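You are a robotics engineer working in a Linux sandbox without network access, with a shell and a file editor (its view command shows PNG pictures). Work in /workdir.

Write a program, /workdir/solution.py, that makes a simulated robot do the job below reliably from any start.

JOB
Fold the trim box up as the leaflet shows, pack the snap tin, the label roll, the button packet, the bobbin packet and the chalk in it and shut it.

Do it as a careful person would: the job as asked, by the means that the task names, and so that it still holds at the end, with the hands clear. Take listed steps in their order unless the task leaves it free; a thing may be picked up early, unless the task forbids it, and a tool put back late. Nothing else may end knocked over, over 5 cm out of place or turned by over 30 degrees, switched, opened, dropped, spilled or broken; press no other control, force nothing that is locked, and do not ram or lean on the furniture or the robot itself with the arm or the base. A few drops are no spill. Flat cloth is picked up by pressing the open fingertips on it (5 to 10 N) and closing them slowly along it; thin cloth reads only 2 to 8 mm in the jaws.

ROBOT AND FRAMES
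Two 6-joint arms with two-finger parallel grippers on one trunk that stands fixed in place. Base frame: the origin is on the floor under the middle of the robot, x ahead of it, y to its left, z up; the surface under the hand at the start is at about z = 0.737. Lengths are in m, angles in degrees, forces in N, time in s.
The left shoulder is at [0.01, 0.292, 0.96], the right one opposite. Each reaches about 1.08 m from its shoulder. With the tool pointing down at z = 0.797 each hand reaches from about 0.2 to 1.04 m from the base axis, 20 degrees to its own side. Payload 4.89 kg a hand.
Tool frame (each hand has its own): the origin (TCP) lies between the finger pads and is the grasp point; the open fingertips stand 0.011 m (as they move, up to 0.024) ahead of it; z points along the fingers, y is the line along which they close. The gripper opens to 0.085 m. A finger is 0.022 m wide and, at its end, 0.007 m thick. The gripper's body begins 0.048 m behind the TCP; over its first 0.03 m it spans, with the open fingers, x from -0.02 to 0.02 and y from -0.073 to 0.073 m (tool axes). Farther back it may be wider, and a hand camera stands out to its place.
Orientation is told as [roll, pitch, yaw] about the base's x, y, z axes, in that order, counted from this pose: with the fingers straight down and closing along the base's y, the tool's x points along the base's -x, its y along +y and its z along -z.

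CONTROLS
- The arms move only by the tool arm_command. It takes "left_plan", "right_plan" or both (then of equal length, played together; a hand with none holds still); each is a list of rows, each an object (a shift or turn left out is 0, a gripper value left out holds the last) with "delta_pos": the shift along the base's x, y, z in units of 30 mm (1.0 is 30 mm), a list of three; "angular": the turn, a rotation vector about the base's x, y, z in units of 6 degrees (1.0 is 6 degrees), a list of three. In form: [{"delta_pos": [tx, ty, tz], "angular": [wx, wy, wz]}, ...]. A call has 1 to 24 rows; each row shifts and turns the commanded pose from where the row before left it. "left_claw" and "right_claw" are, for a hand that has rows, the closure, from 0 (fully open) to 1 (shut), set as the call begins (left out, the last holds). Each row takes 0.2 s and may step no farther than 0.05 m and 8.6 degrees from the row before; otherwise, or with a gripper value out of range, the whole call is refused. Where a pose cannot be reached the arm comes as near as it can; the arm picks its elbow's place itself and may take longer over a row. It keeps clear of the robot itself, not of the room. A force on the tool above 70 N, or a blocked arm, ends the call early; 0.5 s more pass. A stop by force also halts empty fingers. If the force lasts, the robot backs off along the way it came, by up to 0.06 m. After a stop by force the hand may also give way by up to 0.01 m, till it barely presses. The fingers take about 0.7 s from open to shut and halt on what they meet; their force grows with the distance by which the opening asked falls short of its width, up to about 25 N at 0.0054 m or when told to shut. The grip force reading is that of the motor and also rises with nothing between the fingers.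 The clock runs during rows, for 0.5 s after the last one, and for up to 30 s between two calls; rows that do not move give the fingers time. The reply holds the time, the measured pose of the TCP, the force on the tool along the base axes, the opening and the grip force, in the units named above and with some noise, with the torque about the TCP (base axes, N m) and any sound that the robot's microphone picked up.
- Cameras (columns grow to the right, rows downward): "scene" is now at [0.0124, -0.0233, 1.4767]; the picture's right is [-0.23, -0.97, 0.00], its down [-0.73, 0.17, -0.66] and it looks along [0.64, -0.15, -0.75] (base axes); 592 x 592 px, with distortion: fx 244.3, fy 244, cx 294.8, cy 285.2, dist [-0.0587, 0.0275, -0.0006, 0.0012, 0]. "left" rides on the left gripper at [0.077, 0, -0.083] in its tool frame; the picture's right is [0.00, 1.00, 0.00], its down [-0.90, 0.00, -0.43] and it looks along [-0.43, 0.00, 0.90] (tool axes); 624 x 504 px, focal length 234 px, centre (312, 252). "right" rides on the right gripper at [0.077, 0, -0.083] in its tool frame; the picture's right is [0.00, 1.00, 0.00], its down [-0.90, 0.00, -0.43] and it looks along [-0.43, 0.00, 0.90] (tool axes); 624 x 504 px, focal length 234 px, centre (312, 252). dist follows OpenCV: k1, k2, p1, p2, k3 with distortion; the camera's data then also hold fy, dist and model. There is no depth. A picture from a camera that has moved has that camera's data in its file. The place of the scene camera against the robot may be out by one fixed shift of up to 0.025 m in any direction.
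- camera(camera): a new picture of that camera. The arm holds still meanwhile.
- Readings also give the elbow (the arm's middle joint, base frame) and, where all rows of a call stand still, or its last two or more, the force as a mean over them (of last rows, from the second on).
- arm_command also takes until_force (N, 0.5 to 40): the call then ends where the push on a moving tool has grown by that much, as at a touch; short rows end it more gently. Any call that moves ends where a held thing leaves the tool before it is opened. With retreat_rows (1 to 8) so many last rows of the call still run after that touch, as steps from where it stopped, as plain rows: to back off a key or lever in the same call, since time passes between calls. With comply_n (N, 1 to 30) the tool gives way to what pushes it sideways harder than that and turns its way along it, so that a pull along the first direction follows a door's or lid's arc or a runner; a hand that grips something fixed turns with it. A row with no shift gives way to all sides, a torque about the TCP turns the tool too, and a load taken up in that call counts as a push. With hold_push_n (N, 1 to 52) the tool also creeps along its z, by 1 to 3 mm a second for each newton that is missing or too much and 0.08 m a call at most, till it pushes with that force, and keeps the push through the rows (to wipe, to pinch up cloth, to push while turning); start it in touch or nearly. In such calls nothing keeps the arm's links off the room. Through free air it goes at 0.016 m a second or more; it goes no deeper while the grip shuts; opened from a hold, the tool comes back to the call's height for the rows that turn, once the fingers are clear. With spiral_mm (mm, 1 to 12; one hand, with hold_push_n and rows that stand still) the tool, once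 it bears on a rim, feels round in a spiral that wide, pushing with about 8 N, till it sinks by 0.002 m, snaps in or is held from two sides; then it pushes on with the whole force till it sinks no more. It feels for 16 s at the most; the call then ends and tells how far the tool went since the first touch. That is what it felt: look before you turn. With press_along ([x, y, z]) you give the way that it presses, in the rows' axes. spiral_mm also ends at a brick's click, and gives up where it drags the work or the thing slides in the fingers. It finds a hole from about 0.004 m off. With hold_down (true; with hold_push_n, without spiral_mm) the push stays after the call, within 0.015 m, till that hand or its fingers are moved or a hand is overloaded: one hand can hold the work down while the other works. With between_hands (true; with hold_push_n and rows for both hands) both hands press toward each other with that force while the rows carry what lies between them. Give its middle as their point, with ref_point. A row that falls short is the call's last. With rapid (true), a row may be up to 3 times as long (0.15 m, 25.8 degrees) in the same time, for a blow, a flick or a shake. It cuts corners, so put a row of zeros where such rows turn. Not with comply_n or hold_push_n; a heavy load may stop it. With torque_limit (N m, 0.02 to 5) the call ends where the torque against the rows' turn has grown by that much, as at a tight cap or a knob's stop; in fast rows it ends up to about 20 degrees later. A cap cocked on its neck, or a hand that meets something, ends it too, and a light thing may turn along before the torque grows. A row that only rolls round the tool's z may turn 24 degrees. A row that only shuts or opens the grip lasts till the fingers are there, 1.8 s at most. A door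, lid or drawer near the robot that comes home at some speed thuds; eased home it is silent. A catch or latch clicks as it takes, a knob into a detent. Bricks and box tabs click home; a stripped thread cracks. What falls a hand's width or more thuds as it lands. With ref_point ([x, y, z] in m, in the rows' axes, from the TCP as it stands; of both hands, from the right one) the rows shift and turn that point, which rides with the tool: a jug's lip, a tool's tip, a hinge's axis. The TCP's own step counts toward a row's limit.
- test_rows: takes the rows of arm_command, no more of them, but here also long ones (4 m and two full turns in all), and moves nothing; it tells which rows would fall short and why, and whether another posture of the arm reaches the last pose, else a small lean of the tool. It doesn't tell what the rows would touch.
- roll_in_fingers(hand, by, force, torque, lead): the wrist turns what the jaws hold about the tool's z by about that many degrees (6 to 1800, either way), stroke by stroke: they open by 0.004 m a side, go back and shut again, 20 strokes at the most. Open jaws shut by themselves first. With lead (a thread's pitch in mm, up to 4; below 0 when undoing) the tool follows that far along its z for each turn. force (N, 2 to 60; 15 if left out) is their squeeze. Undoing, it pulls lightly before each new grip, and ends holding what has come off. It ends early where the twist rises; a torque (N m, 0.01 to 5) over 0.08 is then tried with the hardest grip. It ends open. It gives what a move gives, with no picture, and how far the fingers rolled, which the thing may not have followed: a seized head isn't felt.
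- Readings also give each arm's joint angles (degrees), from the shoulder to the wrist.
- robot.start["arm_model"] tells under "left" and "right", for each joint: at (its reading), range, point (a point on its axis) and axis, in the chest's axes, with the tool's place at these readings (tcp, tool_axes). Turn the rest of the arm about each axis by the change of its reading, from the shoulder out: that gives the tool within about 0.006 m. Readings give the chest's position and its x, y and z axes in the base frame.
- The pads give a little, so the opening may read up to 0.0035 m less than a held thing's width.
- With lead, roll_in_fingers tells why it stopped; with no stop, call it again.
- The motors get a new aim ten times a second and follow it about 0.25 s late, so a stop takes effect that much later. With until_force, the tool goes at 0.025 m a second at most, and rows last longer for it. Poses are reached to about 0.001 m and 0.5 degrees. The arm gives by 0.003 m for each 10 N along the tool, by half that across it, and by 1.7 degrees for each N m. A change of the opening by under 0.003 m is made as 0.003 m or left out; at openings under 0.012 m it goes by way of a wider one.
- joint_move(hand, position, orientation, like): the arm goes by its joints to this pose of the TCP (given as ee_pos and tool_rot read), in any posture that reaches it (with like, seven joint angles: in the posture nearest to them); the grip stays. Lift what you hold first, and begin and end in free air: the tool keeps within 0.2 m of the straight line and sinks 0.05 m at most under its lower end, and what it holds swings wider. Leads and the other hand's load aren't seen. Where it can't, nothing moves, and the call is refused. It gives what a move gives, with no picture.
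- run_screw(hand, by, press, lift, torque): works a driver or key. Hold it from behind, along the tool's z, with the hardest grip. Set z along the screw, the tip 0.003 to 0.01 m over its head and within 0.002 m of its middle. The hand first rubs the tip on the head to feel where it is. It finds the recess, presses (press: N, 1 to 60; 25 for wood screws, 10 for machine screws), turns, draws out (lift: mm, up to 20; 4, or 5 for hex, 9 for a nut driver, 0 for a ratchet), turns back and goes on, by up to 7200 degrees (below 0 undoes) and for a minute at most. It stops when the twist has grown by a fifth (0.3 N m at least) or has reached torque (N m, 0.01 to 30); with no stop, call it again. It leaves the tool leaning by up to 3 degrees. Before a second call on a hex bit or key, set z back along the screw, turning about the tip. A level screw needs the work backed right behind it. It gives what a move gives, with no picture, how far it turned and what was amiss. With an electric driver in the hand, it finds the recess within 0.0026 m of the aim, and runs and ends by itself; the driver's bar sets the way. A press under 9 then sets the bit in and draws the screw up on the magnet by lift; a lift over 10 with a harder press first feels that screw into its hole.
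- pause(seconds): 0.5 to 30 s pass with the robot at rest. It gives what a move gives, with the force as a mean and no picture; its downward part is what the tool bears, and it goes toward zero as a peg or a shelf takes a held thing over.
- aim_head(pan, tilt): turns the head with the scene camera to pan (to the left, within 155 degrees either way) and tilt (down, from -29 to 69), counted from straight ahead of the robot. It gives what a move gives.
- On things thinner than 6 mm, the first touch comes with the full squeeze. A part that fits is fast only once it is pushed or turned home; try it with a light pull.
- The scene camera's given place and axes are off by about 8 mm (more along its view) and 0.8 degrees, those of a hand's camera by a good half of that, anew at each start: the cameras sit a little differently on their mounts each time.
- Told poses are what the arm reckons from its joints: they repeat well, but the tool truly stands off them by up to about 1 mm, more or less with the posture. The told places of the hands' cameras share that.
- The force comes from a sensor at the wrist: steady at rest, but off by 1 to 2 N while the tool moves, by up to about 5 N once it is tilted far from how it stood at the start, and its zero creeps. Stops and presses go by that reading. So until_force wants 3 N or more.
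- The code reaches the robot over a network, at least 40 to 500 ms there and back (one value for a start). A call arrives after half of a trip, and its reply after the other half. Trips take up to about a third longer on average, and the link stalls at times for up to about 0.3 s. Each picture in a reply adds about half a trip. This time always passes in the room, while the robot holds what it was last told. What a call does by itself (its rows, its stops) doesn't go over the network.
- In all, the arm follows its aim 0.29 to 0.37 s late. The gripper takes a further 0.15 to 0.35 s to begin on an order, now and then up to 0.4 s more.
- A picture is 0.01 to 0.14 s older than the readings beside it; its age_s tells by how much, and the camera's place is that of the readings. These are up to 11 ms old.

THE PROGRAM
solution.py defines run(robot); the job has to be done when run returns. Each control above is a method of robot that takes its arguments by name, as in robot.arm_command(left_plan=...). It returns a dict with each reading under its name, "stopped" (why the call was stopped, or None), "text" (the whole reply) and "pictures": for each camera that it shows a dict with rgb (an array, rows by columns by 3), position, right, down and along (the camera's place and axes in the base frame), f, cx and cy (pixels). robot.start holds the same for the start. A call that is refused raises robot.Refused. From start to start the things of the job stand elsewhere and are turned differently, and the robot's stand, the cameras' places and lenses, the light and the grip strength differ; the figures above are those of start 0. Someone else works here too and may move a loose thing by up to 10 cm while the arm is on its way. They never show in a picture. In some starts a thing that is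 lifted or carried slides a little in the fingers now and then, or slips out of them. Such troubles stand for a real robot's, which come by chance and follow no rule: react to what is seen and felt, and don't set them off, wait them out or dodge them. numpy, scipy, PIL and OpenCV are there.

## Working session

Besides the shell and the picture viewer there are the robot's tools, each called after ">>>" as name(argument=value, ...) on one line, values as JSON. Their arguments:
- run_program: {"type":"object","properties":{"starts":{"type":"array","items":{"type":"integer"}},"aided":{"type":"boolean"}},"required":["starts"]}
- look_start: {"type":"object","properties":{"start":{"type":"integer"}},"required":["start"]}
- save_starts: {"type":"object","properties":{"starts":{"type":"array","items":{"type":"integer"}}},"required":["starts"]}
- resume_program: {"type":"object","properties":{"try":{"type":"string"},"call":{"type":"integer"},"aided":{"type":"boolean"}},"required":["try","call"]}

Start 0 reads:
time_s: 0.0
left_ee_pos: [0.5543, 0.0819, 1.0121]
left_tool_rot: [0.0, 0.0, -0.1]
left_wrist_force: [0.0, 0.0, 0.0]
left_wrist_torque: [0.0, 0.0, 0.0]
left_gripper_width: 0.0851
left_gripper_force: 0.1
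left_joint angles: [21.4, 14.9, 0.0, 92.3, 107.2, 90.0, 21.4]
left_elbow: [0.1591, 0.3731, 1.371]
right_ee_pos: [0.6073, -0.3761, 0.9951]
right_tool_rot: [0.0, -0.1, 0.1]
right_wrist_force: [0.0, 0.0, 0.0]
right_wrist_torque: [0.0, 0.0, 0.0]
right_gripper_width: 0.0851
right_gripper_force: 0.1
right_joint angles: [-9.5, 9.1, 0.0, 102.3, 111.5, 90.0, -9.6]
right_elbow: [0.127, -0.4239, 1.3801]
chest position: [0.0001, 0.0001, 0.96]
chest axes: [[1.0, 0.0, 0.0], [0.0, 1.0, 0.0], [0.0, 0.0, 1.0]]
head pan, tilt: [-13.3, 49.0]
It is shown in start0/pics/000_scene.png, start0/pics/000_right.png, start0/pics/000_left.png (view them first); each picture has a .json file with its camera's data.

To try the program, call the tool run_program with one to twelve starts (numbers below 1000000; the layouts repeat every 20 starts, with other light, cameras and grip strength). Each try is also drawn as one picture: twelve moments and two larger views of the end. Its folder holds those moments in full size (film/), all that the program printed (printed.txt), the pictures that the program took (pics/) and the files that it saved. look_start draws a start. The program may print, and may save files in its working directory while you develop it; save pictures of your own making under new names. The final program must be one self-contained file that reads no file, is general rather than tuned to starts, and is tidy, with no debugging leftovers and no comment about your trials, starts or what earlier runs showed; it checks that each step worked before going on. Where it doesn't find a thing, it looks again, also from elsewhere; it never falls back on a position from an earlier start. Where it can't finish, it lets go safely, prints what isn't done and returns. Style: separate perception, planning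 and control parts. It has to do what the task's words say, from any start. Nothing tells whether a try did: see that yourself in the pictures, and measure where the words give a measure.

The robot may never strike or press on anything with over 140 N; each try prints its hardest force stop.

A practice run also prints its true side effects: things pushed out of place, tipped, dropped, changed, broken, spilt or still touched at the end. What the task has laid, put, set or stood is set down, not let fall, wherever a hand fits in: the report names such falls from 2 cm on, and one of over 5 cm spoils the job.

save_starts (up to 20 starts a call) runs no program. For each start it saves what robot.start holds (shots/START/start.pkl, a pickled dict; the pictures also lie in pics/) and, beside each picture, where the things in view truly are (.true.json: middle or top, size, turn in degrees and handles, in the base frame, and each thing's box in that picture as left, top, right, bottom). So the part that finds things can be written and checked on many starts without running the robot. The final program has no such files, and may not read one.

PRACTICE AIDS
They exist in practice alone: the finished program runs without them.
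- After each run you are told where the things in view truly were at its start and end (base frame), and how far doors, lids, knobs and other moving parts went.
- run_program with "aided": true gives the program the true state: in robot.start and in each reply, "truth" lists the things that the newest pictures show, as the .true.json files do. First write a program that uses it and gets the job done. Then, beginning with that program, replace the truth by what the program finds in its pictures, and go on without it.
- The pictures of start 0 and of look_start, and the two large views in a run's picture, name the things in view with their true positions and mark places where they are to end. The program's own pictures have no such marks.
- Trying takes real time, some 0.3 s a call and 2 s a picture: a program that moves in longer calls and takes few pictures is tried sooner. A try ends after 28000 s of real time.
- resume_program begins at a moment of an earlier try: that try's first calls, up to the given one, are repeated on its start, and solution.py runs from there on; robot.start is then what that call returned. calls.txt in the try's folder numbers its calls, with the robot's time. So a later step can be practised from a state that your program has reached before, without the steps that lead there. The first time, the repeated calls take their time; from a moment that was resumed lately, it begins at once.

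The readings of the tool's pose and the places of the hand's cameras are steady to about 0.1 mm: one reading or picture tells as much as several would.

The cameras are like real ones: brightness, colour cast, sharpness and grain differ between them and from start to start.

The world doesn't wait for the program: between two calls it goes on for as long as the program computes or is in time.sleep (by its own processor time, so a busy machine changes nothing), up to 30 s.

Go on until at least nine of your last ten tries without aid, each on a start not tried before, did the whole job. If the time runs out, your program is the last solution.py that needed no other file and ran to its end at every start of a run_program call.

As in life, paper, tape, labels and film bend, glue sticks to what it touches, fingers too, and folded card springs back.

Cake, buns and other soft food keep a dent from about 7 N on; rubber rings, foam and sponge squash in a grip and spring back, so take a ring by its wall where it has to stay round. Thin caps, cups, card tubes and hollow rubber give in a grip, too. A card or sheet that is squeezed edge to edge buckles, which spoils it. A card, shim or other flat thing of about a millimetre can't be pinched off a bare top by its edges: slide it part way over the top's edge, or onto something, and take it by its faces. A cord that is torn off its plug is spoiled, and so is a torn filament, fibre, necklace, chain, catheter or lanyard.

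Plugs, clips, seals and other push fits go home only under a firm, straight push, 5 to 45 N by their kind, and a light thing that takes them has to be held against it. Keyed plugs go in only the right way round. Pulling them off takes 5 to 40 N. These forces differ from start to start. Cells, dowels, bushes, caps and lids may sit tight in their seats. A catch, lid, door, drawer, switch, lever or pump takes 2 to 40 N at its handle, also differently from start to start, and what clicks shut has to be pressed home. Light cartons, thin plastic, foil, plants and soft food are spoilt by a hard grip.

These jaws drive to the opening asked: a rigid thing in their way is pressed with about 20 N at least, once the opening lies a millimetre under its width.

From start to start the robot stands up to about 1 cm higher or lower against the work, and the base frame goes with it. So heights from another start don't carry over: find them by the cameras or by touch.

```bash
cd /workdir && ls -laR . | head -50 && cat start0/pics/*.json
```

```text
.:
total 16
drwxr-xr-x  4 agent agent 4096 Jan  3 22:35 .
drwxr-xr-x 22 root  root  4096 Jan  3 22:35 ..
drwxr-xr-x  2 agent agent 4096 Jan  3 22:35 pics
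drwxr-xr-x  3 agent agent 4096 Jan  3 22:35 start0

./pics:
total 8
drwxr-xr-x 2 agent agent 4096 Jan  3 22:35 .
drwxr-xr-x 4 agent agent 4096 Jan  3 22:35 ..

./start0:
total 12
drwxr-xr-x 3 agent agent 4096 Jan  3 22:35 .
drwxr-xr-x 4 agent agent 4096 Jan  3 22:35 ..
drwxr-xr-x 2 agent agent 4096 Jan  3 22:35 pics

./start0/pics:
total 1332
drwxr-xr-x 2 agent agent   4096 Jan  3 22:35 .
drwxr-xr-x 3 agent agent   4096 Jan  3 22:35 ..
-rw-r--r-- 1 agent agent    195 Jan  1  1970 000_left.json
-rw-r--r-- 1 agent agent 369942 Jan  1  1970 000_left.png
-rw-r--r-- 1 agent agent    198 Jan  1  1970 000_right.json
-rw-r--r-- 1 agent agent 443032 Jan  1  1970 000_right.png
-rw-r--r-- 1 agent agent    278 Jan  1  1970 000_scene.json
-rw-r--r-- 1 agent agent 522166 Jan  1  1970 000_scene.png
{"position": [0.4788, 0.0824, 1.096], "right": [0.0001, 1.0, -0.0008], "down": [0.9034, 0.0002, 0.4287], "along": [0.4287, -0.0008, -0.9034], "f": 234.2, "cx": 312.0, "cy": 252.0, "age_s": 0.031}{"position": [0.5305, -0.3777, 1.0777], "right": [-0.0021, 1.0, -0.0013], "down": [0.9022, 0.0025, 0.4313], "along": [0.4313, -0.0003, -0.9022], "f": 234.2, "cx": 312.0, "cy": 252.0, "age_s": 0.028}{"position": [0.0124, -0.0233, 1.4767], "right": [-0.2305, -0.9731, 0.0], "down": [-0.7344, 0.1739, -0.656], "along": [0.6384, -0.1512, -0.7547], "f": 244.3, "cx": 294.8, "cy": 285.2, "fy": 244.0, "dist": [-0.0587, 0.0275, -0.0006, 0.0012, 0], "model": "radial", "age_s": 0.029}
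```

View /workdir/start0/pics/000_scene.png

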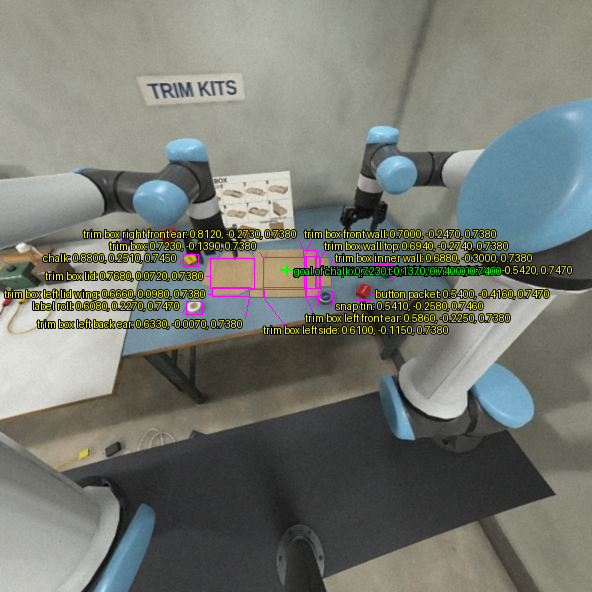

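View /workdir/start0/pics/000_right.png

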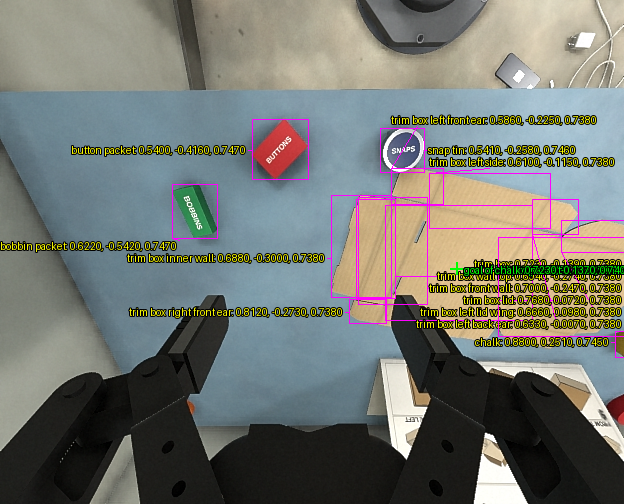

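View /workdir/start0/pics/000_left.png

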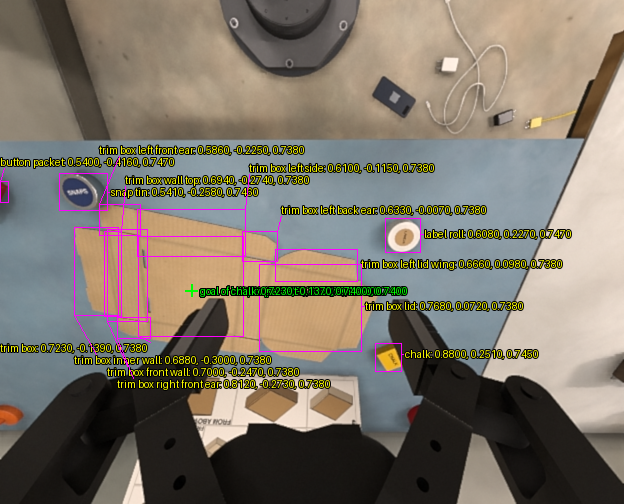

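>>> save_starts(starts=[0,1,2,3,4,5,6,7,8,9,10,11,12,13,14,15,16,17,18,19])

```text
shots/0: start.pkl, pics/000_scene.true.json, pics/000_right.true.json, pics/000_left.true.json
shots/1: start.pkl, pics/000_scene.true.json, pics/000_right.true.json, pics/000_left.true.json
shots/2: start.pkl, pics/000_scene.true.json, pics/000_right.true.json, pics/000_left.true.json
shots/3: start.pkl, pics/000_scene.true.json, pics/000_right.true.json, pics/000_left.true.json
shots/4: start.pkl, pics/000_scene.true.json, pics/000_right.true.json, pics/000_left.true.json
shots/5: start.pkl, pics/000_scene.true.json, pics/000_right.true.json, pics/000_left.true.json
shots/6: start.pkl, pics/000_scene.true.json, pics/000_right.true.json, pics/000_left.true.json
shots/7: start.pkl, pics/000_scene.true.json, pics/000_right.true.json, pics/000_left.true.json
shots/8: start.pkl, pics/000_scene.true.json, pics/000_right.true.json, pics/000_left.true.json
shots/9: start.pkl, pics/000_scene.true.json, pics/000_right.true.json, pics/000_left.true.json
shots/10: start.pkl, pics/000_scene.true.json, pics/000_right.true.json, pics/000_left.true.json
shots/11: start.pkl, pics/000_scene.true.json, pics/000_right.true.json, pics/000_left.true.json
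shots/12: start.pkl, pics/000_scene.true.json, pics/000_right.true.json, pics/000_left.true.json
shots/13: start.pkl, pics/000_scene.true.json, pics/000_right.true.json, pics/000_left.true.json
shots/14: start.pkl, pics/000_scene.true.json, pics/000_right.true.json, pics/000_left.true.json
shots/15: start.pkl, pics/000_scene.true.json, pics/000_right.true.json, pics/000_left.true.json
shots/16: start.pkl, pics/000_scene.true.json, pics/000_right.true.json, pics/000_left.true.json
shots/17: start.pkl, pics/000_scene.true.json, pics/000_right.true.json, pics/000_left.true.json
shots/18: start.pkl, pics/000_scene.true.json, pics/000_right.true.json, pics/000_left.true.json
shots/19: start.pkl, pics/000_scene.true.json, pics/000_right.true.json, pics/000_left.true.json
```

```bash
cd /workdir; nproc; free -g; python3 -c "import numpy, scipy, cv2, PIL; print(numpy.__version__, scipy.__version__, cv2.__version__, PIL.__version__)"; pip list 2>/dev/null | head -50; ls -R shots | head -40
```

```text
2
               total        used        free      shared  buff/cache   available
Mem:               3           0           3           0           0           3
Swap:              0           0           0
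2.3.5 1.16.1 4.12.0 12.3.0
shots:
0
1
10
11
12
13
14
15
16
17
18
19
2
3
4
5
6
7
8
9

shots/0:
pics
start.pkl

shots/0/pics:
000_left.json
000_left.png
000_left.true.json
000_right.json
000_right.png
000_right.true.json
000_scene.json
000_scene.png
000_scene.true.json

shots/1:
pics
start.pkl
```

```bash
cd /workdir && python3 -c "
from PIL import Image
for k in range(2):
    W=Image.new('RGB',(1800,1600))
    for i in range(10):
        im=Image.open(f'shots/{i+10*k}/pics/000_scene.png').crop((140,160,440,360)).resize((600,400),Image.LANCZOS)
        W.paste(im,((i%3)*600,(i//3)*400))
    W.save(f'pics/sheet{k}.png')
"
```

```text
(no output)
```

View /workdir/pics/sheet0.png

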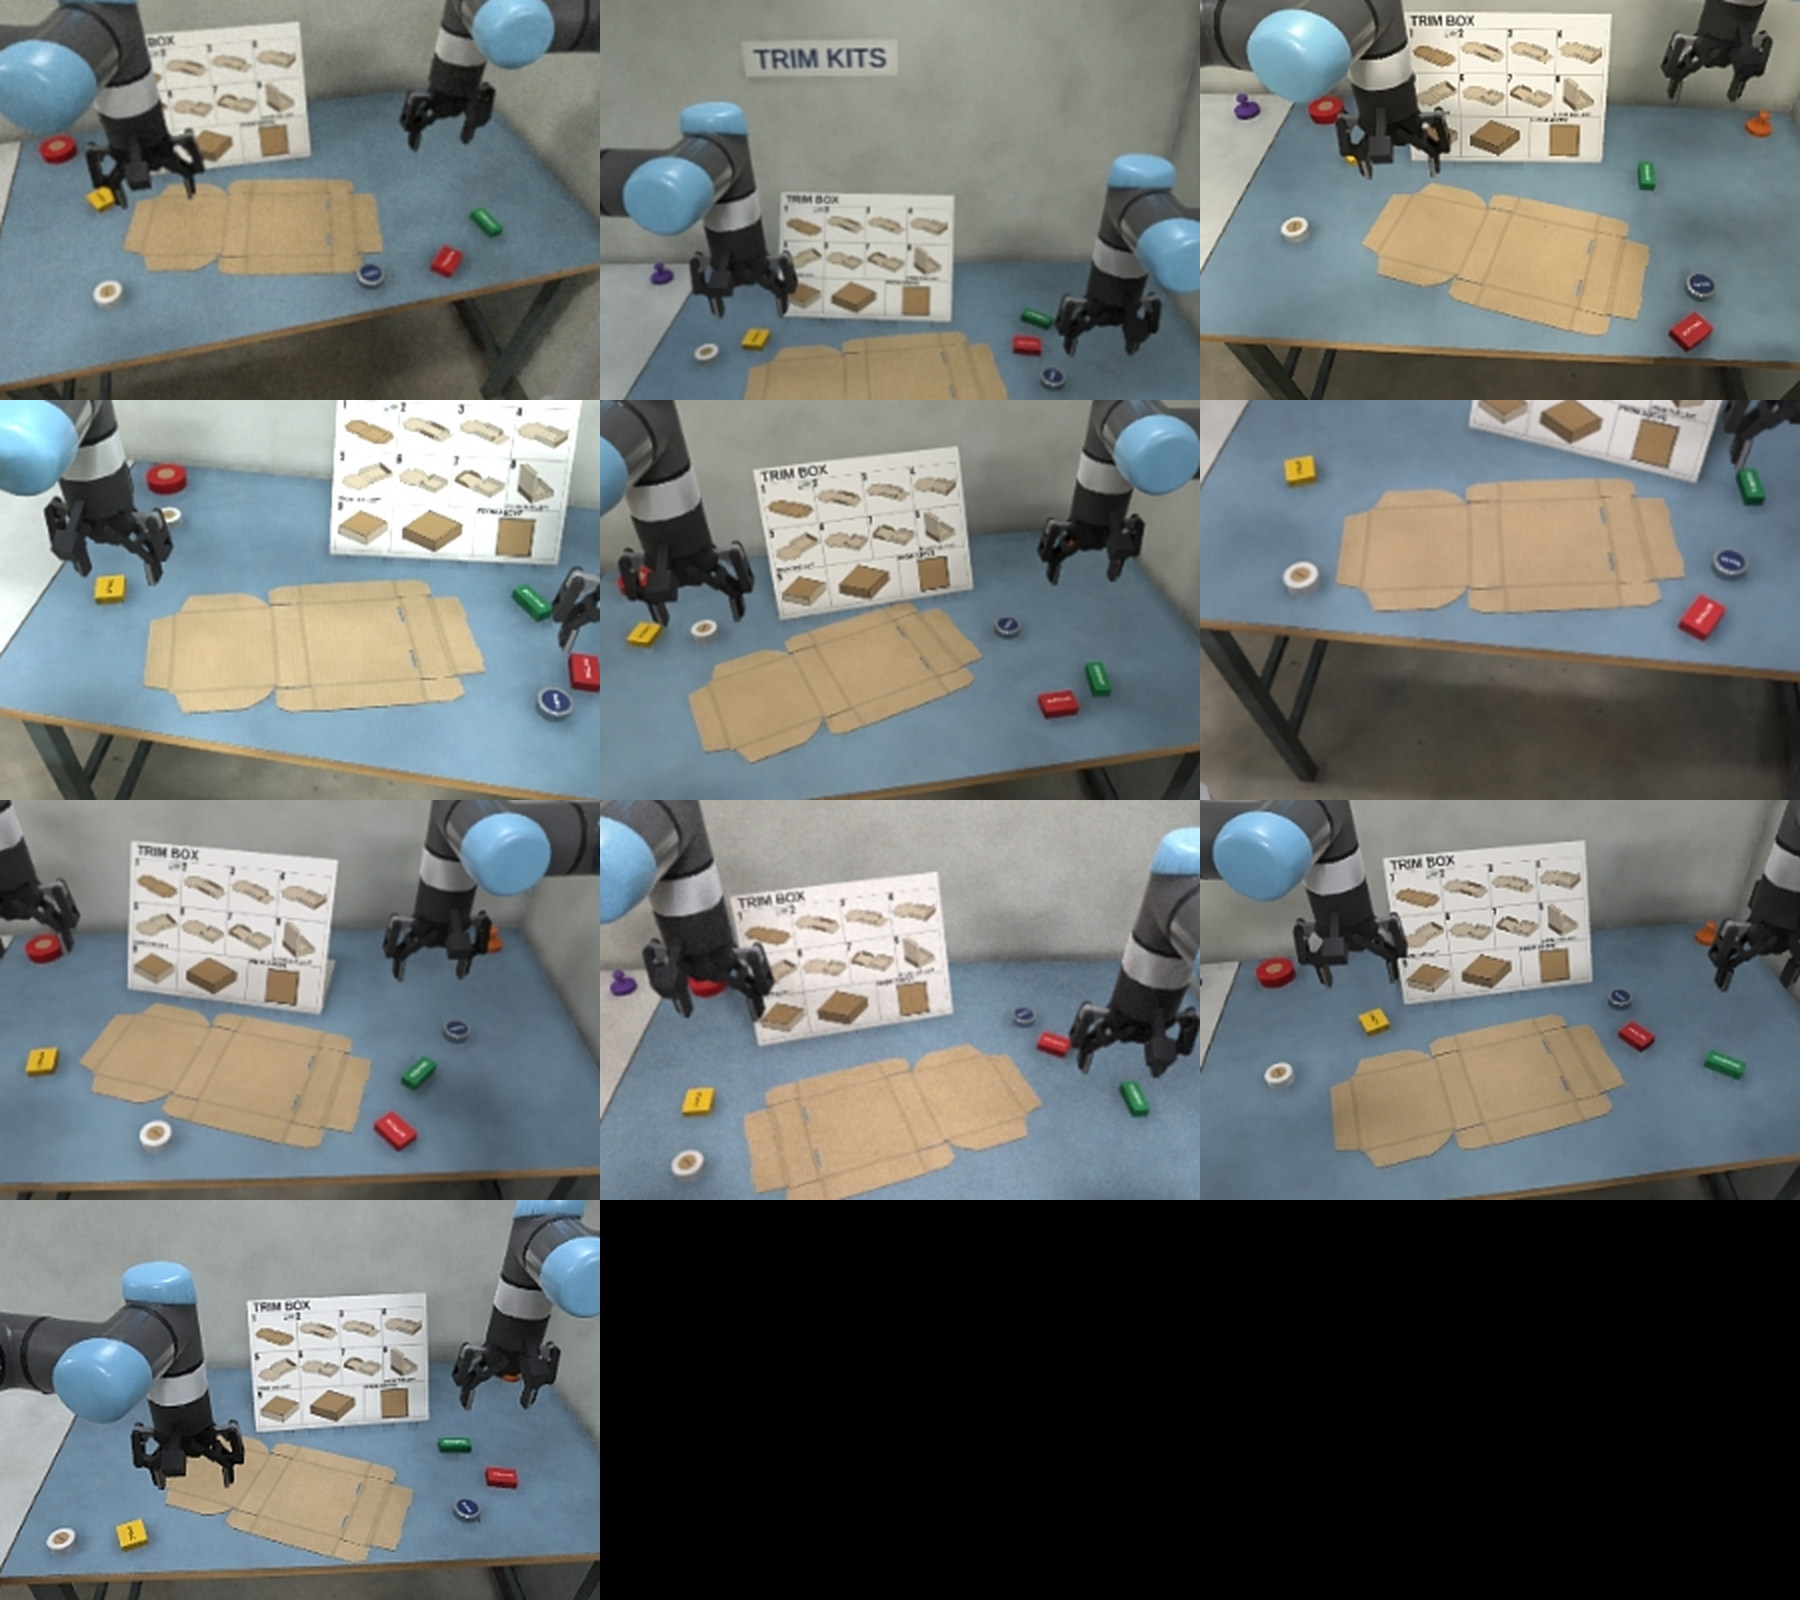

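View /workdir/pics/sheet1.png

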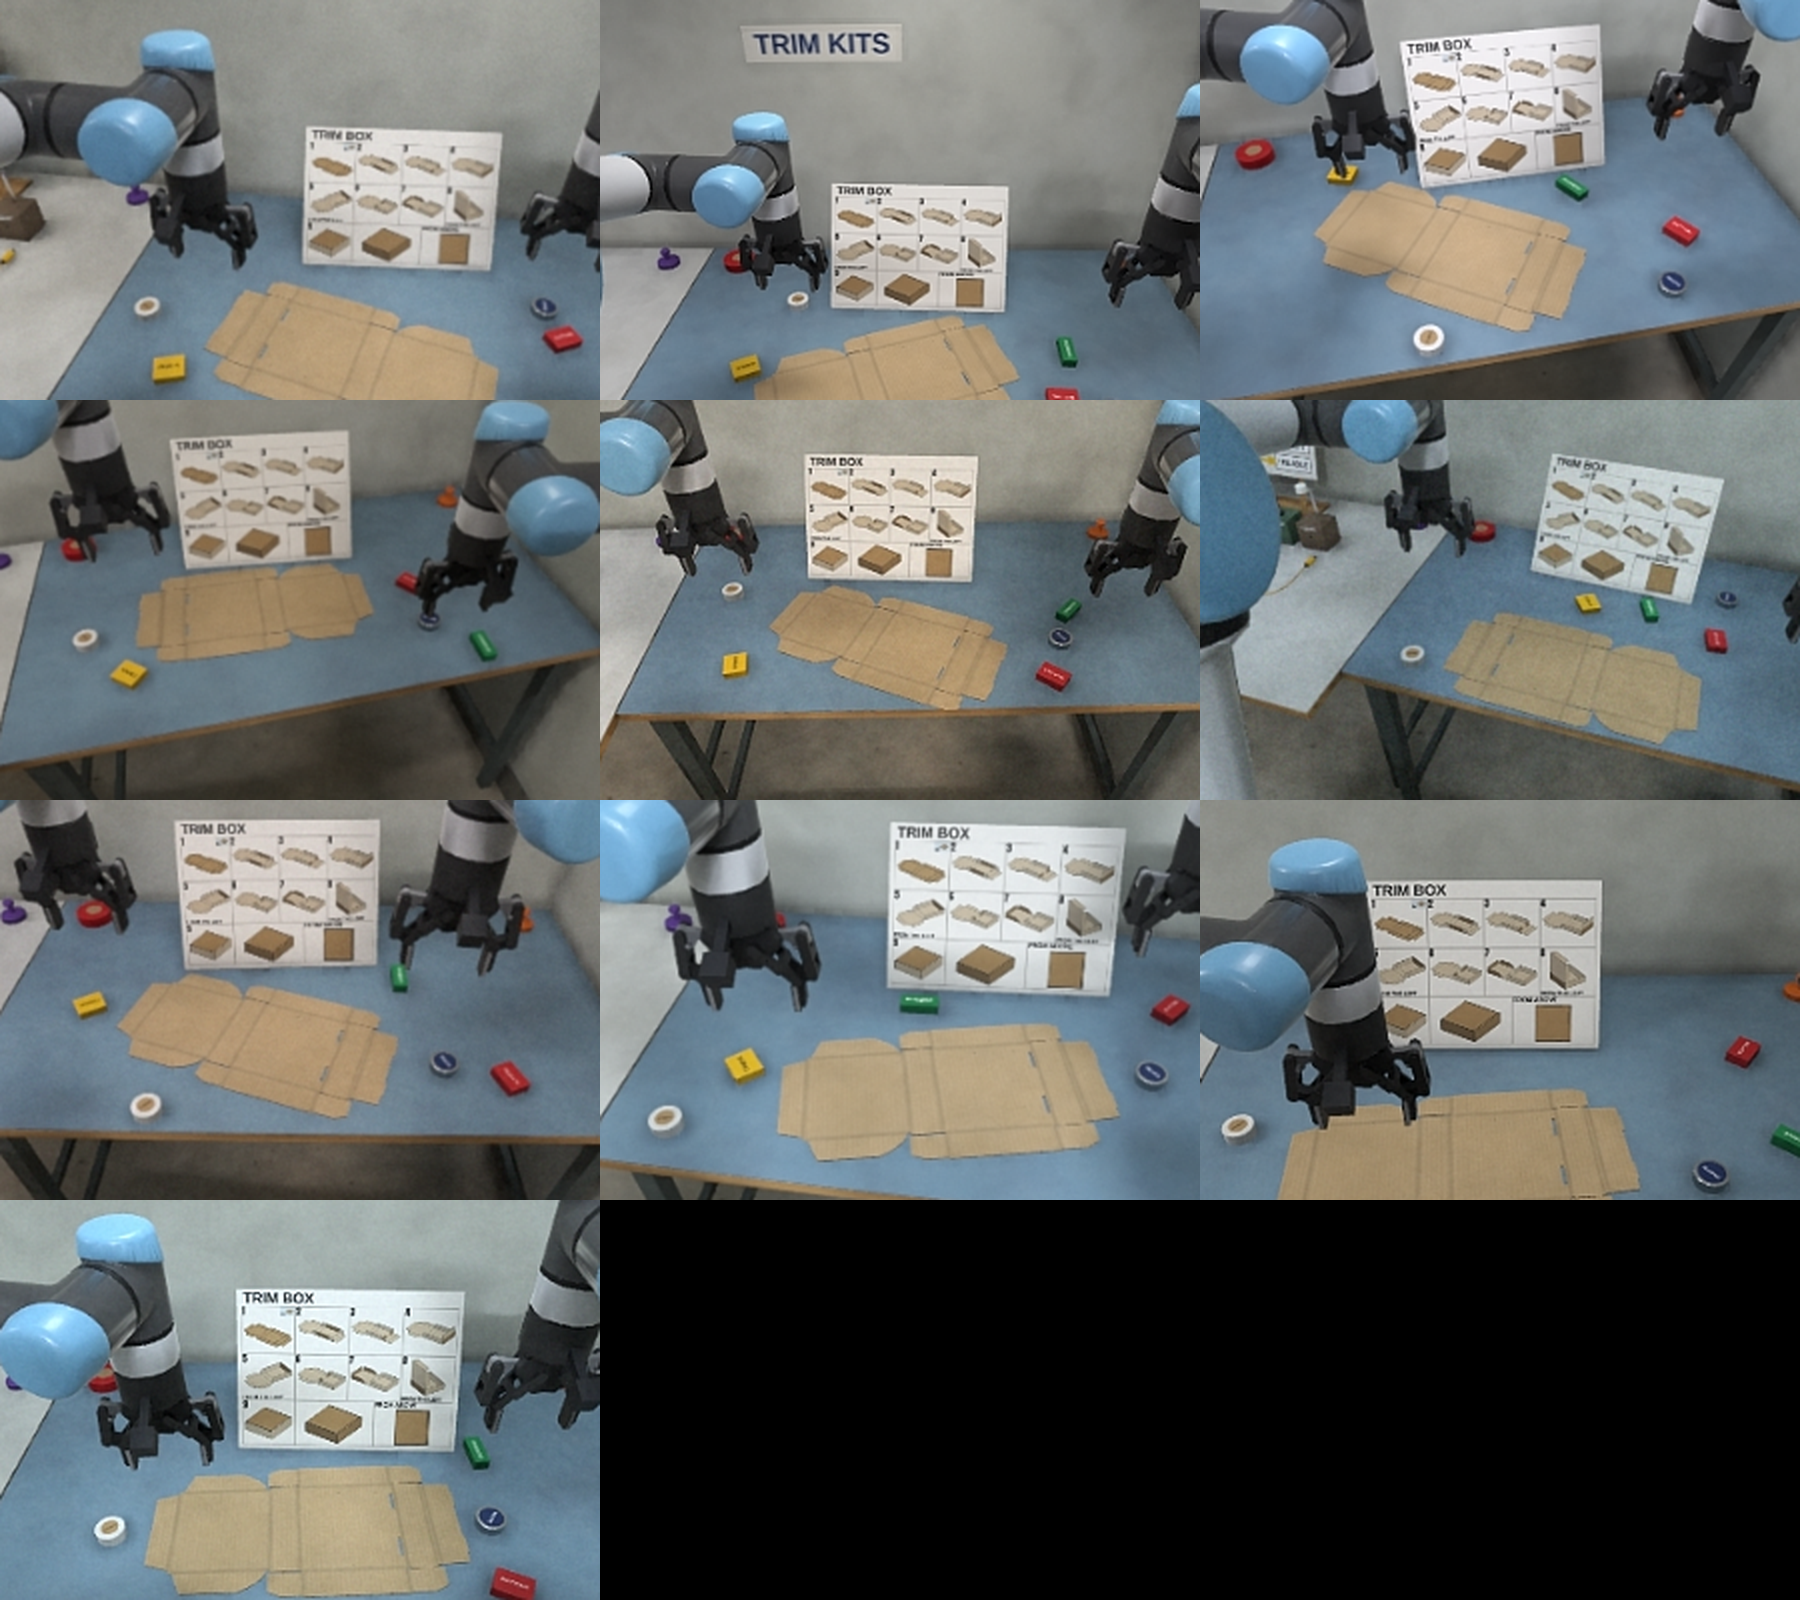

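```bash
cd /workdir && python3 -c "
import json,pickle
for s in range(20):
    T={}
    for c in ['scene','left','right']:
        for t in json.load(open(f'shots/{s}/pics/000_{c}.true.json'))['things']: T[t['name']]=t
    d=pickle.load(open(f'shots/{s}/start.pkl','rb'))
    print('---',s,d['left_ee_pos'],d['right_ee_pos'],d['head pan, tilt'])
    for n,t in T.items():
        if 'moves' not in t: print('  ',n,t.get('centre',t.get('top')),t['size'],t['yaw'])
    print([n[9:] for n,t in T.items() if 'moves' in t])
"
```

```text
--- 0 [0.5543, 0.0819, 1.0121] [0.6073, -0.3761, 0.9951] [-13.3, 49.0]
   trim box [0.723, -0.139, 0.738] [0.183, 0.173, 0.003] -12.0
   snap tin [0.541, -0.258, 0.746] [0.052, 0.052, 0.019] 96.0
   trim box inside [0.723, -0.137, 0.74] [0.156, 0.136] -12.0
   label roll [0.608, 0.227, 0.747] [0.05, 0.05, 0.02] 0.0
   button packet [0.54, -0.416, 0.747] [0.06, 0.042, 0.02] 133.0
   bobbin packet [0.622, -0.542, 0.747] [0.07, 0.03, 0.021] 12.0
   chalk [0.88, 0.251, 0.745] [0.055, 0.048, 0.017] 30.0
['inner wall', 'wall top', 'left lid wing', 'left front ear', 'left back ear', 'front wall', 'left side', 'right front ear', 'lid']
--- 1 [0.6348, 0.2273, 1.0617] [0.6092, -0.2972, 0.9967] [0.0, 30.5]
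   trim box [0.811, -0.01, 0.743] [0.183, 0.173, 0.003] 6.0
   snap tin [0.791, -0.304, 0.751] [0.052, 0.052, 0.019] -26.0
   trim box inside [0.811, -0.009, 0.745] [0.156, 0.136] 6.0
   label roll [0.883, 0.436, 0.752] [0.05, 0.05, 0.02] -41.0
   button packet [0.896, -0.273, 0.752] [0.06, 0.042, 0.02] 79.0
   bobbin packet [0.99, -0.317, 0.752] [0.07, 0.03, 0.021] -125.0
   chalk [0.935, 0.339, 0.75] [0.055, 0.048, 0.017] 171.0
['left front ear', 'left lid wing', 'left back ear', 'lid', 'inner wall', 'lid flap', 'wall top', 'front wall', 'back wall']
--- 2 [0.5495, 0.1103, 1.0059] [0.6516, -0.3465, 1.0521] [-3.1, 50.2]
   trim box [0.584, -0.109, 0.751] [0.183, 0.173, 0.003] -20.0
   snap tin [0.495, -0.381, 0.759] [0.052, 0.052, 0.019] 94.0
   trim box inside [0.584, -0.107, 0.752] [0.156, 0.136] -20.0
   label roll [0.668, 0.364, 0.759] [0.05, 0.05, 0.02] -176.0
   button packet [0.407, -0.339, 0.759] [0.06, 0.042, 0.02] -57.0
   bobbin packet [0.788, -0.352, 0.76] [0.07, 0.03, 0.021] -9.0
   chalk [0.895, 0.278, 0.758] [0.055, 0.048, 0.017] 126.0
['left lid wing', 'left back ear', 'lid', 'back wall', 'lid flap', 'right front ear', 'left side', 'right lid wing', 'inner wall']
--- 3 [0.5788, 0.3754, 0.9764] [0.5566, -0.207, 0.9854] [10.4, 46.9]
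   trim box [0.746, 0.084, 0.745] [0.183, 0.173, 0.003] 16.0
   snap tin [0.662, -0.219, 0.753] [0.052, 0.052, 0.019] -177.0
   trim box inside [0.745, 0.086, 0.747] [0.156, 0.136] 16.0
   label roll [0.99, 0.493, 0.754] [0.05, 0.05, 0.02] 82.0
   button packet [0.737, -0.271, 0.754] [0.06, 0.042, 0.02] -180.0
   bobbin packet [0.884, -0.197, 0.754] [0.07, 0.03, 0.021] -143.0
   chalk [0.773, 0.522, 0.752] [0.055, 0.048, 0.017] -161.0
['lid flap', 'left lid wing', 'lid', 'left front ear', 'right lid wing', 'left back ear', 'back wall', 'inner wall', 'left side']
--- 4 [0.5875, 0.1876, 1.0427] [0.6878, -0.3493, 0.9917] [-5.5, 42.1]
   trim box [0.799, -0.03, 0.741] [0.183, 0.173, 0.003] 21.0
   snap tin [0.858, -0.3, 0.749] [0.052, 0.052, 0.019] 144.0
   trim box inside [0.798, -0.028, 0.743] [0.156, 0.136] 21.0
   label roll [0.913, 0.305, 0.75] [0.05, 0.05, 0.02] 174.0
   button packet [0.645, -0.339, 0.75] [0.06, 0.042, 0.02] -87.0
   bobbin packet [0.696, -0.429, 0.75] [0.07, 0.03, 0.021] 174.0
   chalk [0.918, 0.427, 0.748] [0.055, 0.048, 0.017] 164.0
['left front ear', 'left lid wing', 'lid flap', 'lid', 'inner wall', 'left back ear', 'wall top', 'front wall', 'back wall']
--- 5 [0.6715, 0.3237, 1.0726] [0.5169, -0.2172, 1.0513] [6.9, 56.8]
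   trim box [0.683, 0.009, 0.739] [0.183, 0.173, 0.003] 9.0
   snap tin [0.654, -0.256, 0.747] [0.052, 0.052, 0.019] 71.0
   trim box inside [0.683, 0.011, 0.74] [0.156, 0.136] 9.0
   label roll [0.554, 0.38, 0.747] [0.05, 0.05, 0.02] 65.0
   button packet [0.548, -0.209, 0.747] [0.06, 0.042, 0.02] 149.0
   bobbin packet [0.834, -0.306, 0.748] [0.07, 0.03, 0.021] 7.0
   chalk [0.791, 0.458, 0.746] [0.055, 0.048, 0.017] 22.0
['left front ear', 'lid flap', 'lid', 'right lid wing', 'inner wall', 'left lid wing', 'wall top', 'left side', 'front wall']
--- 6 [0.6707, 0.3003, 1.0561] [0.6562, -0.2588, 0.9973] [-4.1, 44.9]
   trim box [0.706, 0.001, 0.742] [0.183, 0.173, 0.003] -20.0
   snap tin [0.784, -0.383, 0.75] [0.052, 0.052, 0.019] 98.0
   trim box inside [0.707, 0.003, 0.743] [0.156, 0.136] -20.0
   label roll [0.569, 0.175, 0.75] [0.05, 0.05, 0.02] -135.0
   button packet [0.552, -0.216, 0.75] [0.06, 0.042, 0.02] 33.0
   bobbin packet [0.678, -0.284, 0.751] [0.07, 0.03, 0.021] -47.0
   chalk [0.755, 0.407, 0.749] [0.055, 0.048, 0.017] 5.0
['inner wall', 'wall top', 'front wall', 'right front ear', 'left lid wing', 'left front ear', 'lid flap', 'lid', 'left back ear']
--- 7 [0.543, 0.3044, 1.0667] [0.5592, -0.208, 0.9959] [5.9, 43.6]
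   trim box [0.639, 0.173, 0.737] [0.183, 0.173, 0.003] -155.0
   snap tin [0.958, -0.143, 0.745] [0.052, 0.052, 0.019] -52.0
   trim box inside [0.64, 0.171, 0.738] [0.156, 0.136] -155.0
   label roll [0.519, 0.434, 0.745] [0.05, 0.05, 0.02] -126.0
   button packet [0.873, -0.2, 0.745] [0.06, 0.042, 0.02] 67.0
   bobbin packet [0.735, -0.333, 0.746] [0.07, 0.03, 0.021] -171.0
   chalk [0.658, 0.47, 0.744] [0.055, 0.048, 0.017] 10.0
['right lid wing', 'inner wall', 'wall top', 'front wall', 'right front ear', 'lid flap', 'right back ear', 'lid', 'left front ear']
--- 8 [0.6555, 0.1544, 1.0259] [0.5641, -0.3881, 1.0469] [-4.7, 45.7]
   trim box [0.692, -0.073, 0.745] [0.183, 0.173, 0.003] 12.0
   snap tin [0.877, -0.319, 0.753] [0.052, 0.052, 0.019] 24.0
   trim box inside [0.692, -0.071, 0.747] [0.156, 0.136] 12.0
   label roll [0.726, 0.37, 0.754] [0.05, 0.05, 0.02] -150.0
   button packet [0.761, -0.325, 0.754] [0.06, 0.042, 0.02] 36.0
   bobbin packet [0.668, -0.472, 0.754] [0.07, 0.03, 0.021] 52.0
   chalk [0.86, 0.203, 0.752] [0.055, 0.048, 0.017] -155.0
['lid', 'lid flap', 'right lid wing', 'left lid wing', 'back wall', 'right back ear', 'left back ear', 'left front ear', 'inner wall']
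--- 9 [0.5431, 0.141, 1.0017] [0.6367, -0.3118, 1.0573] [-2.8, 39.8]
   trim box [0.76, -0.044, 0.747] [0.183, 0.173, 0.003] -23.0
   snap tin [0.695, -0.342, 0.755] [0.052, 0.052, 0.019] 14.0
   trim box inside [0.76, -0.042, 0.749] [0.156, 0.136] -23.0
   label roll [0.649, 0.434, 0.756] [0.05, 0.05, 0.02] 56.0
   button packet [0.785, -0.443, 0.756] [0.06, 0.042, 0.02] 78.0
   bobbin packet [0.897, -0.372, 0.756] [0.07, 0.03, 0.021] -93.0
   chalk [0.661, 0.306, 0.754] [0.055, 0.048, 0.017] 22.0
['left back ear', 'left side', 'left lid wing', 'inner wall', 'wall top', 'left front ear', 'front wall', 'back wall', 'right front ear']
--- 10 [0.501, 0.3211, 1.0346] [0.6388, -0.1695, 1.0351] [15.3, 40.0]
   trim box [0.623, 0.198, 0.74] [0.183, 0.173, 0.003] 174.0
   snap tin [0.839, -0.234, 0.748] [0.052, 0.052, 0.019] -1.0
   trim box inside [0.623, 0.196, 0.742] [0.156, 0.136] 174.0
   label roll [0.611, 0.542, 0.749] [0.05, 0.05, 0.02] 78.0
   button packet [0.762, -0.264, 0.749] [0.06, 0.042, 0.02] -56.0
   bobbin packet [0.526, -0.207, 0.749] [0.07, 0.03, 0.021] 146.0
   chalk [0.489, 0.429, 0.747] [0.055, 0.048, 0.017] -63.0
['right front ear', 'lid flap', 'right side', 'front wall', 'wall top', 'inner wall', 'left lid wing', 'lid', 'right lid wing']
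--- 11 [0.6438, 0.2696, 0.9856] [0.5446, -0.297, 1.0656] [3.7, 34.4]
   trim box [0.683, 0.035, 0.734] [0.183, 0.173, 0.003] 22.0
   snap tin [0.593, -0.337, 0.742] [0.052, 0.052, 0.019] -8.0
   trim box inside [0.682, 0.036, 0.735] [0.156, 0.136] 22.0
   label roll [0.874, 0.347, 0.742] [0.05, 0.05, 0.02] 80.0
   button packet [0.619, -0.246, 0.742] [0.06, 0.042, 0.02] 90.0
   bobbin packet [0.748, -0.279, 0.743] [0.07, 0.03, 0.021] -180.0
   chalk [0.655, 0.402, 0.741] [0.055, 0.048, 0.017] 120.0
['right lid wing', 'lid', 'lid flap', 'back wall', 'right back ear', 'left lid wing', 'left back ear', 'right side', 'left side']
--- 12 [0.6565, 0.1053, 0.9729] [0.599, -0.3732, 1.0464] [-7.0, 48.4]
   trim box [0.657, -0.057, 0.741] [0.183, 0.173, 0.003] -28.0
   snap tin [0.537, -0.398, 0.749] [0.052, 0.052, 0.019] -145.0
   trim box inside [0.658, -0.055, 0.742] [0.156, 0.136] -28.0
   label roll [0.472, 0.045, 0.749] [0.05, 0.05, 0.02] 157.0
   button packet [0.666, -0.461, 0.749] [0.06, 0.042, 0.02] -142.0
   bobbin packet [0.819, -0.268, 0.75] [0.07, 0.03, 0.021] -144.0
   chalk [0.925, 0.231, 0.748] [0.055, 0.048, 0.017] -104.0
['left back ear', 'left lid wing', 'back wall', 'lid', 'left side', 'lid flap', 'right back ear', 'right lid wing', 'right side']
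--- 13 [0.6175, 0.1726, 1.071] [0.5196, -0.3156, 0.9718] [-9.8, 48.0]
   trim box [0.837, 0.064, 0.734] [0.183, 0.173, 0.003] 180.0
   snap tin [0.715, -0.384, 0.742] [0.052, 0.052, 0.019] 55.0
   trim box inside [0.837, 0.063, 0.736] [0.156, 0.136] 180.0
   label roll [0.783, 0.359, 0.743] [0.05, 0.05, 0.02] -140.0
   button packet [0.844, -0.384, 0.743] [0.06, 0.042, 0.02] -141.0
   bobbin packet [0.622, -0.471, 0.743] [0.07, 0.03, 0.021] 2.0
   chalk [0.671, 0.259, 0.741] [0.055, 0.048, 0.017] 54.0
['right front ear', 'right lid wing', 'right side', 'lid flap', 'front wall', 'wall top', 'inner wall', 'right back ear', 'lid']
--- 14 [0.6462, 0.2972, 1.0284] [0.6154, -0.3753, 0.9956] [-1.9, 45.7]
   trim box [0.738, -0.031, 0.742] [0.183, 0.173, 0.003] -24.0
   snap tin [0.747, -0.355, 0.75] [0.052, 0.052, 0.019] -154.0
   trim box inside [0.739, -0.03, 0.743] [0.156, 0.136] -24.0
   label roll [0.936, 0.417, 0.75] [0.05, 0.05, 0.02] 92.0
   button packet [0.638, -0.314, 0.75] [0.06, 0.042, 0.02] 51.0
   bobbin packet [0.843, -0.399, 0.751] [0.07, 0.03, 0.021] 136.0
   chalk [0.686, 0.352, 0.749] [0.055, 0.048, 0.017] -169.0
['left lid wing', 'inner wall', 'left back ear', 'wall top', 'front wall', 'lid', 'lid flap', 'right front ear', 'left front ear']
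--- 15 [0.6878, 0.2945, 1.0366] [0.5611, -0.304, 1.051] [11.3, 43.5]
   trim box [0.746, 0.106, 0.737] [0.183, 0.173, 0.003] 172.0
   snap tin [1.056, -0.324, 0.745] [0.052, 0.052, 0.019] -14.0
   trim box inside [0.746, 0.104, 0.739] [0.156, 0.136] 172.0
   label roll [0.702, 0.375, 0.746] [0.05, 0.05, 0.02] 109.0
   button packet [0.89, -0.279, 0.746] [0.06, 0.042, 0.02] 1.0
   bobbin packet [0.971, -0.13, 0.746] [0.07, 0.03, 0.021] -168.0
   chalk [0.967, 0.018, 0.744] [0.055, 0.048, 0.017] -156.0
['right front ear', 'inner wall', 'wall top', 'front wall', 'right side', 'lid flap', 'left front ear', 'right lid wing', 'lid']
--- 16 [0.5896, 0.3507, 1.0636] [0.5458, -0.128, 1.0785] [5.7, 46.6]
   trim box [0.692, 0.083, 0.751] [0.183, 0.173, 0.003] -12.0
   snap tin [0.67, -0.201, 0.759] [0.052, 0.052, 0.019] -153.0
   trim box inside [0.692, 0.084, 0.752] [0.156, 0.136] -12.0
   label roll [0.506, 0.303, 0.759] [0.05, 0.05, 0.02] -43.0
   button packet [0.65, -0.318, 0.759] [0.06, 0.042, 0.02] 29.0
   bobbin packet [0.907, -0.12, 0.76] [0.07, 0.03, 0.021] -175.0
   chalk [0.74, 0.498, 0.758] [0.055, 0.048, 0.017] 128.0
['left lid wing', 'left back ear', 'inner wall', 'lid', 'left front ear', 'wall top', 'lid flap', 'front wall', 'back wall']
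--- 17 [0.523, 0.2013, 1.0539] [0.6033, -0.278, 1.0772] [1.3, 44.6]
   trim box [0.684, -0.089, 0.75] [0.183, 0.173, 0.003] 7.0
   snap tin [0.701, -0.351, 0.758] [0.052, 0.052, 0.019] -147.0
   trim box inside [0.683, -0.088, 0.752] [0.156, 0.136] 7.0
   label roll [0.585, 0.411, 0.759] [0.05, 0.05, 0.02] 98.0
   button packet [0.869, -0.429, 0.759] [0.06, 0.042, 0.02] -47.0
   bobbin packet [0.874, 0.029, 0.759] [0.07, 0.03, 0.021] -93.0
   chalk [0.707, 0.317, 0.757] [0.055, 0.048, 0.017] 35.0
['left lid wing', 'lid flap', 'left front ear', 'lid', 'inner wall', 'wall top', 'front wall', 'left back ear', 'left side']
--- 18 [0.5425, 0.1408, 0.9901] [0.6479, -0.4439, 1.0278] [-3.7, 38.7]
   trim box [0.705, -0.021, 0.738] [0.183, 0.173, 0.003] 1.0
   snap tin [0.634, -0.317, 0.746] [0.052, 0.052, 0.019] 33.0
   trim box inside [0.705, -0.02, 0.74] [0.156, 0.136] 1.0
   label roll [0.775, 0.403, 0.747] [0.05, 0.05, 0.02] 134.0
   button packet [0.916, -0.463, 0.747] [0.06, 0.042, 0.02] -42.0
   bobbin packet [0.688, -0.47, 0.747] [0.07, 0.03, 0.021] 46.0
   chalk [0.974, 0.286, 0.745] [0.055, 0.048, 0.017] -142.0
['left back ear', 'left lid wing', 'lid', 'back wall', 'left side', 'lid flap', 'right lid wing', 'right back ear', 'left front ear']
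--- 19 [0.547, 0.1224, 1.0019] [0.5196, -0.324, 1.0585] [-4.5, 42.2]
   trim box [0.625, -0.13, 0.751] [0.183, 0.173, 0.003] -2.0
   snap tin [0.608, -0.37, 0.759] [0.052, 0.052, 0.019] 141.0
   trim box inside [0.625, -0.128, 0.753] [0.156, 0.136] -2.0
   label roll [0.634, 0.273, 0.76] [0.05, 0.05, 0.02] 129.0
   button packet [0.475, -0.363, 0.76] [0.06, 0.042, 0.02] -119.0
   bobbin packet [0.776, -0.394, 0.76] [0.07, 0.03, 0.021] 1.0
   chalk [0.928, 0.217, 0.758] [0.055, 0.048, 0.017] -156.0
['left lid wing', 'lid', 'lid flap', 'left back ear', 'back wall', 'right lid wing', 'left front ear', 'inner wall', 'wall top']
```

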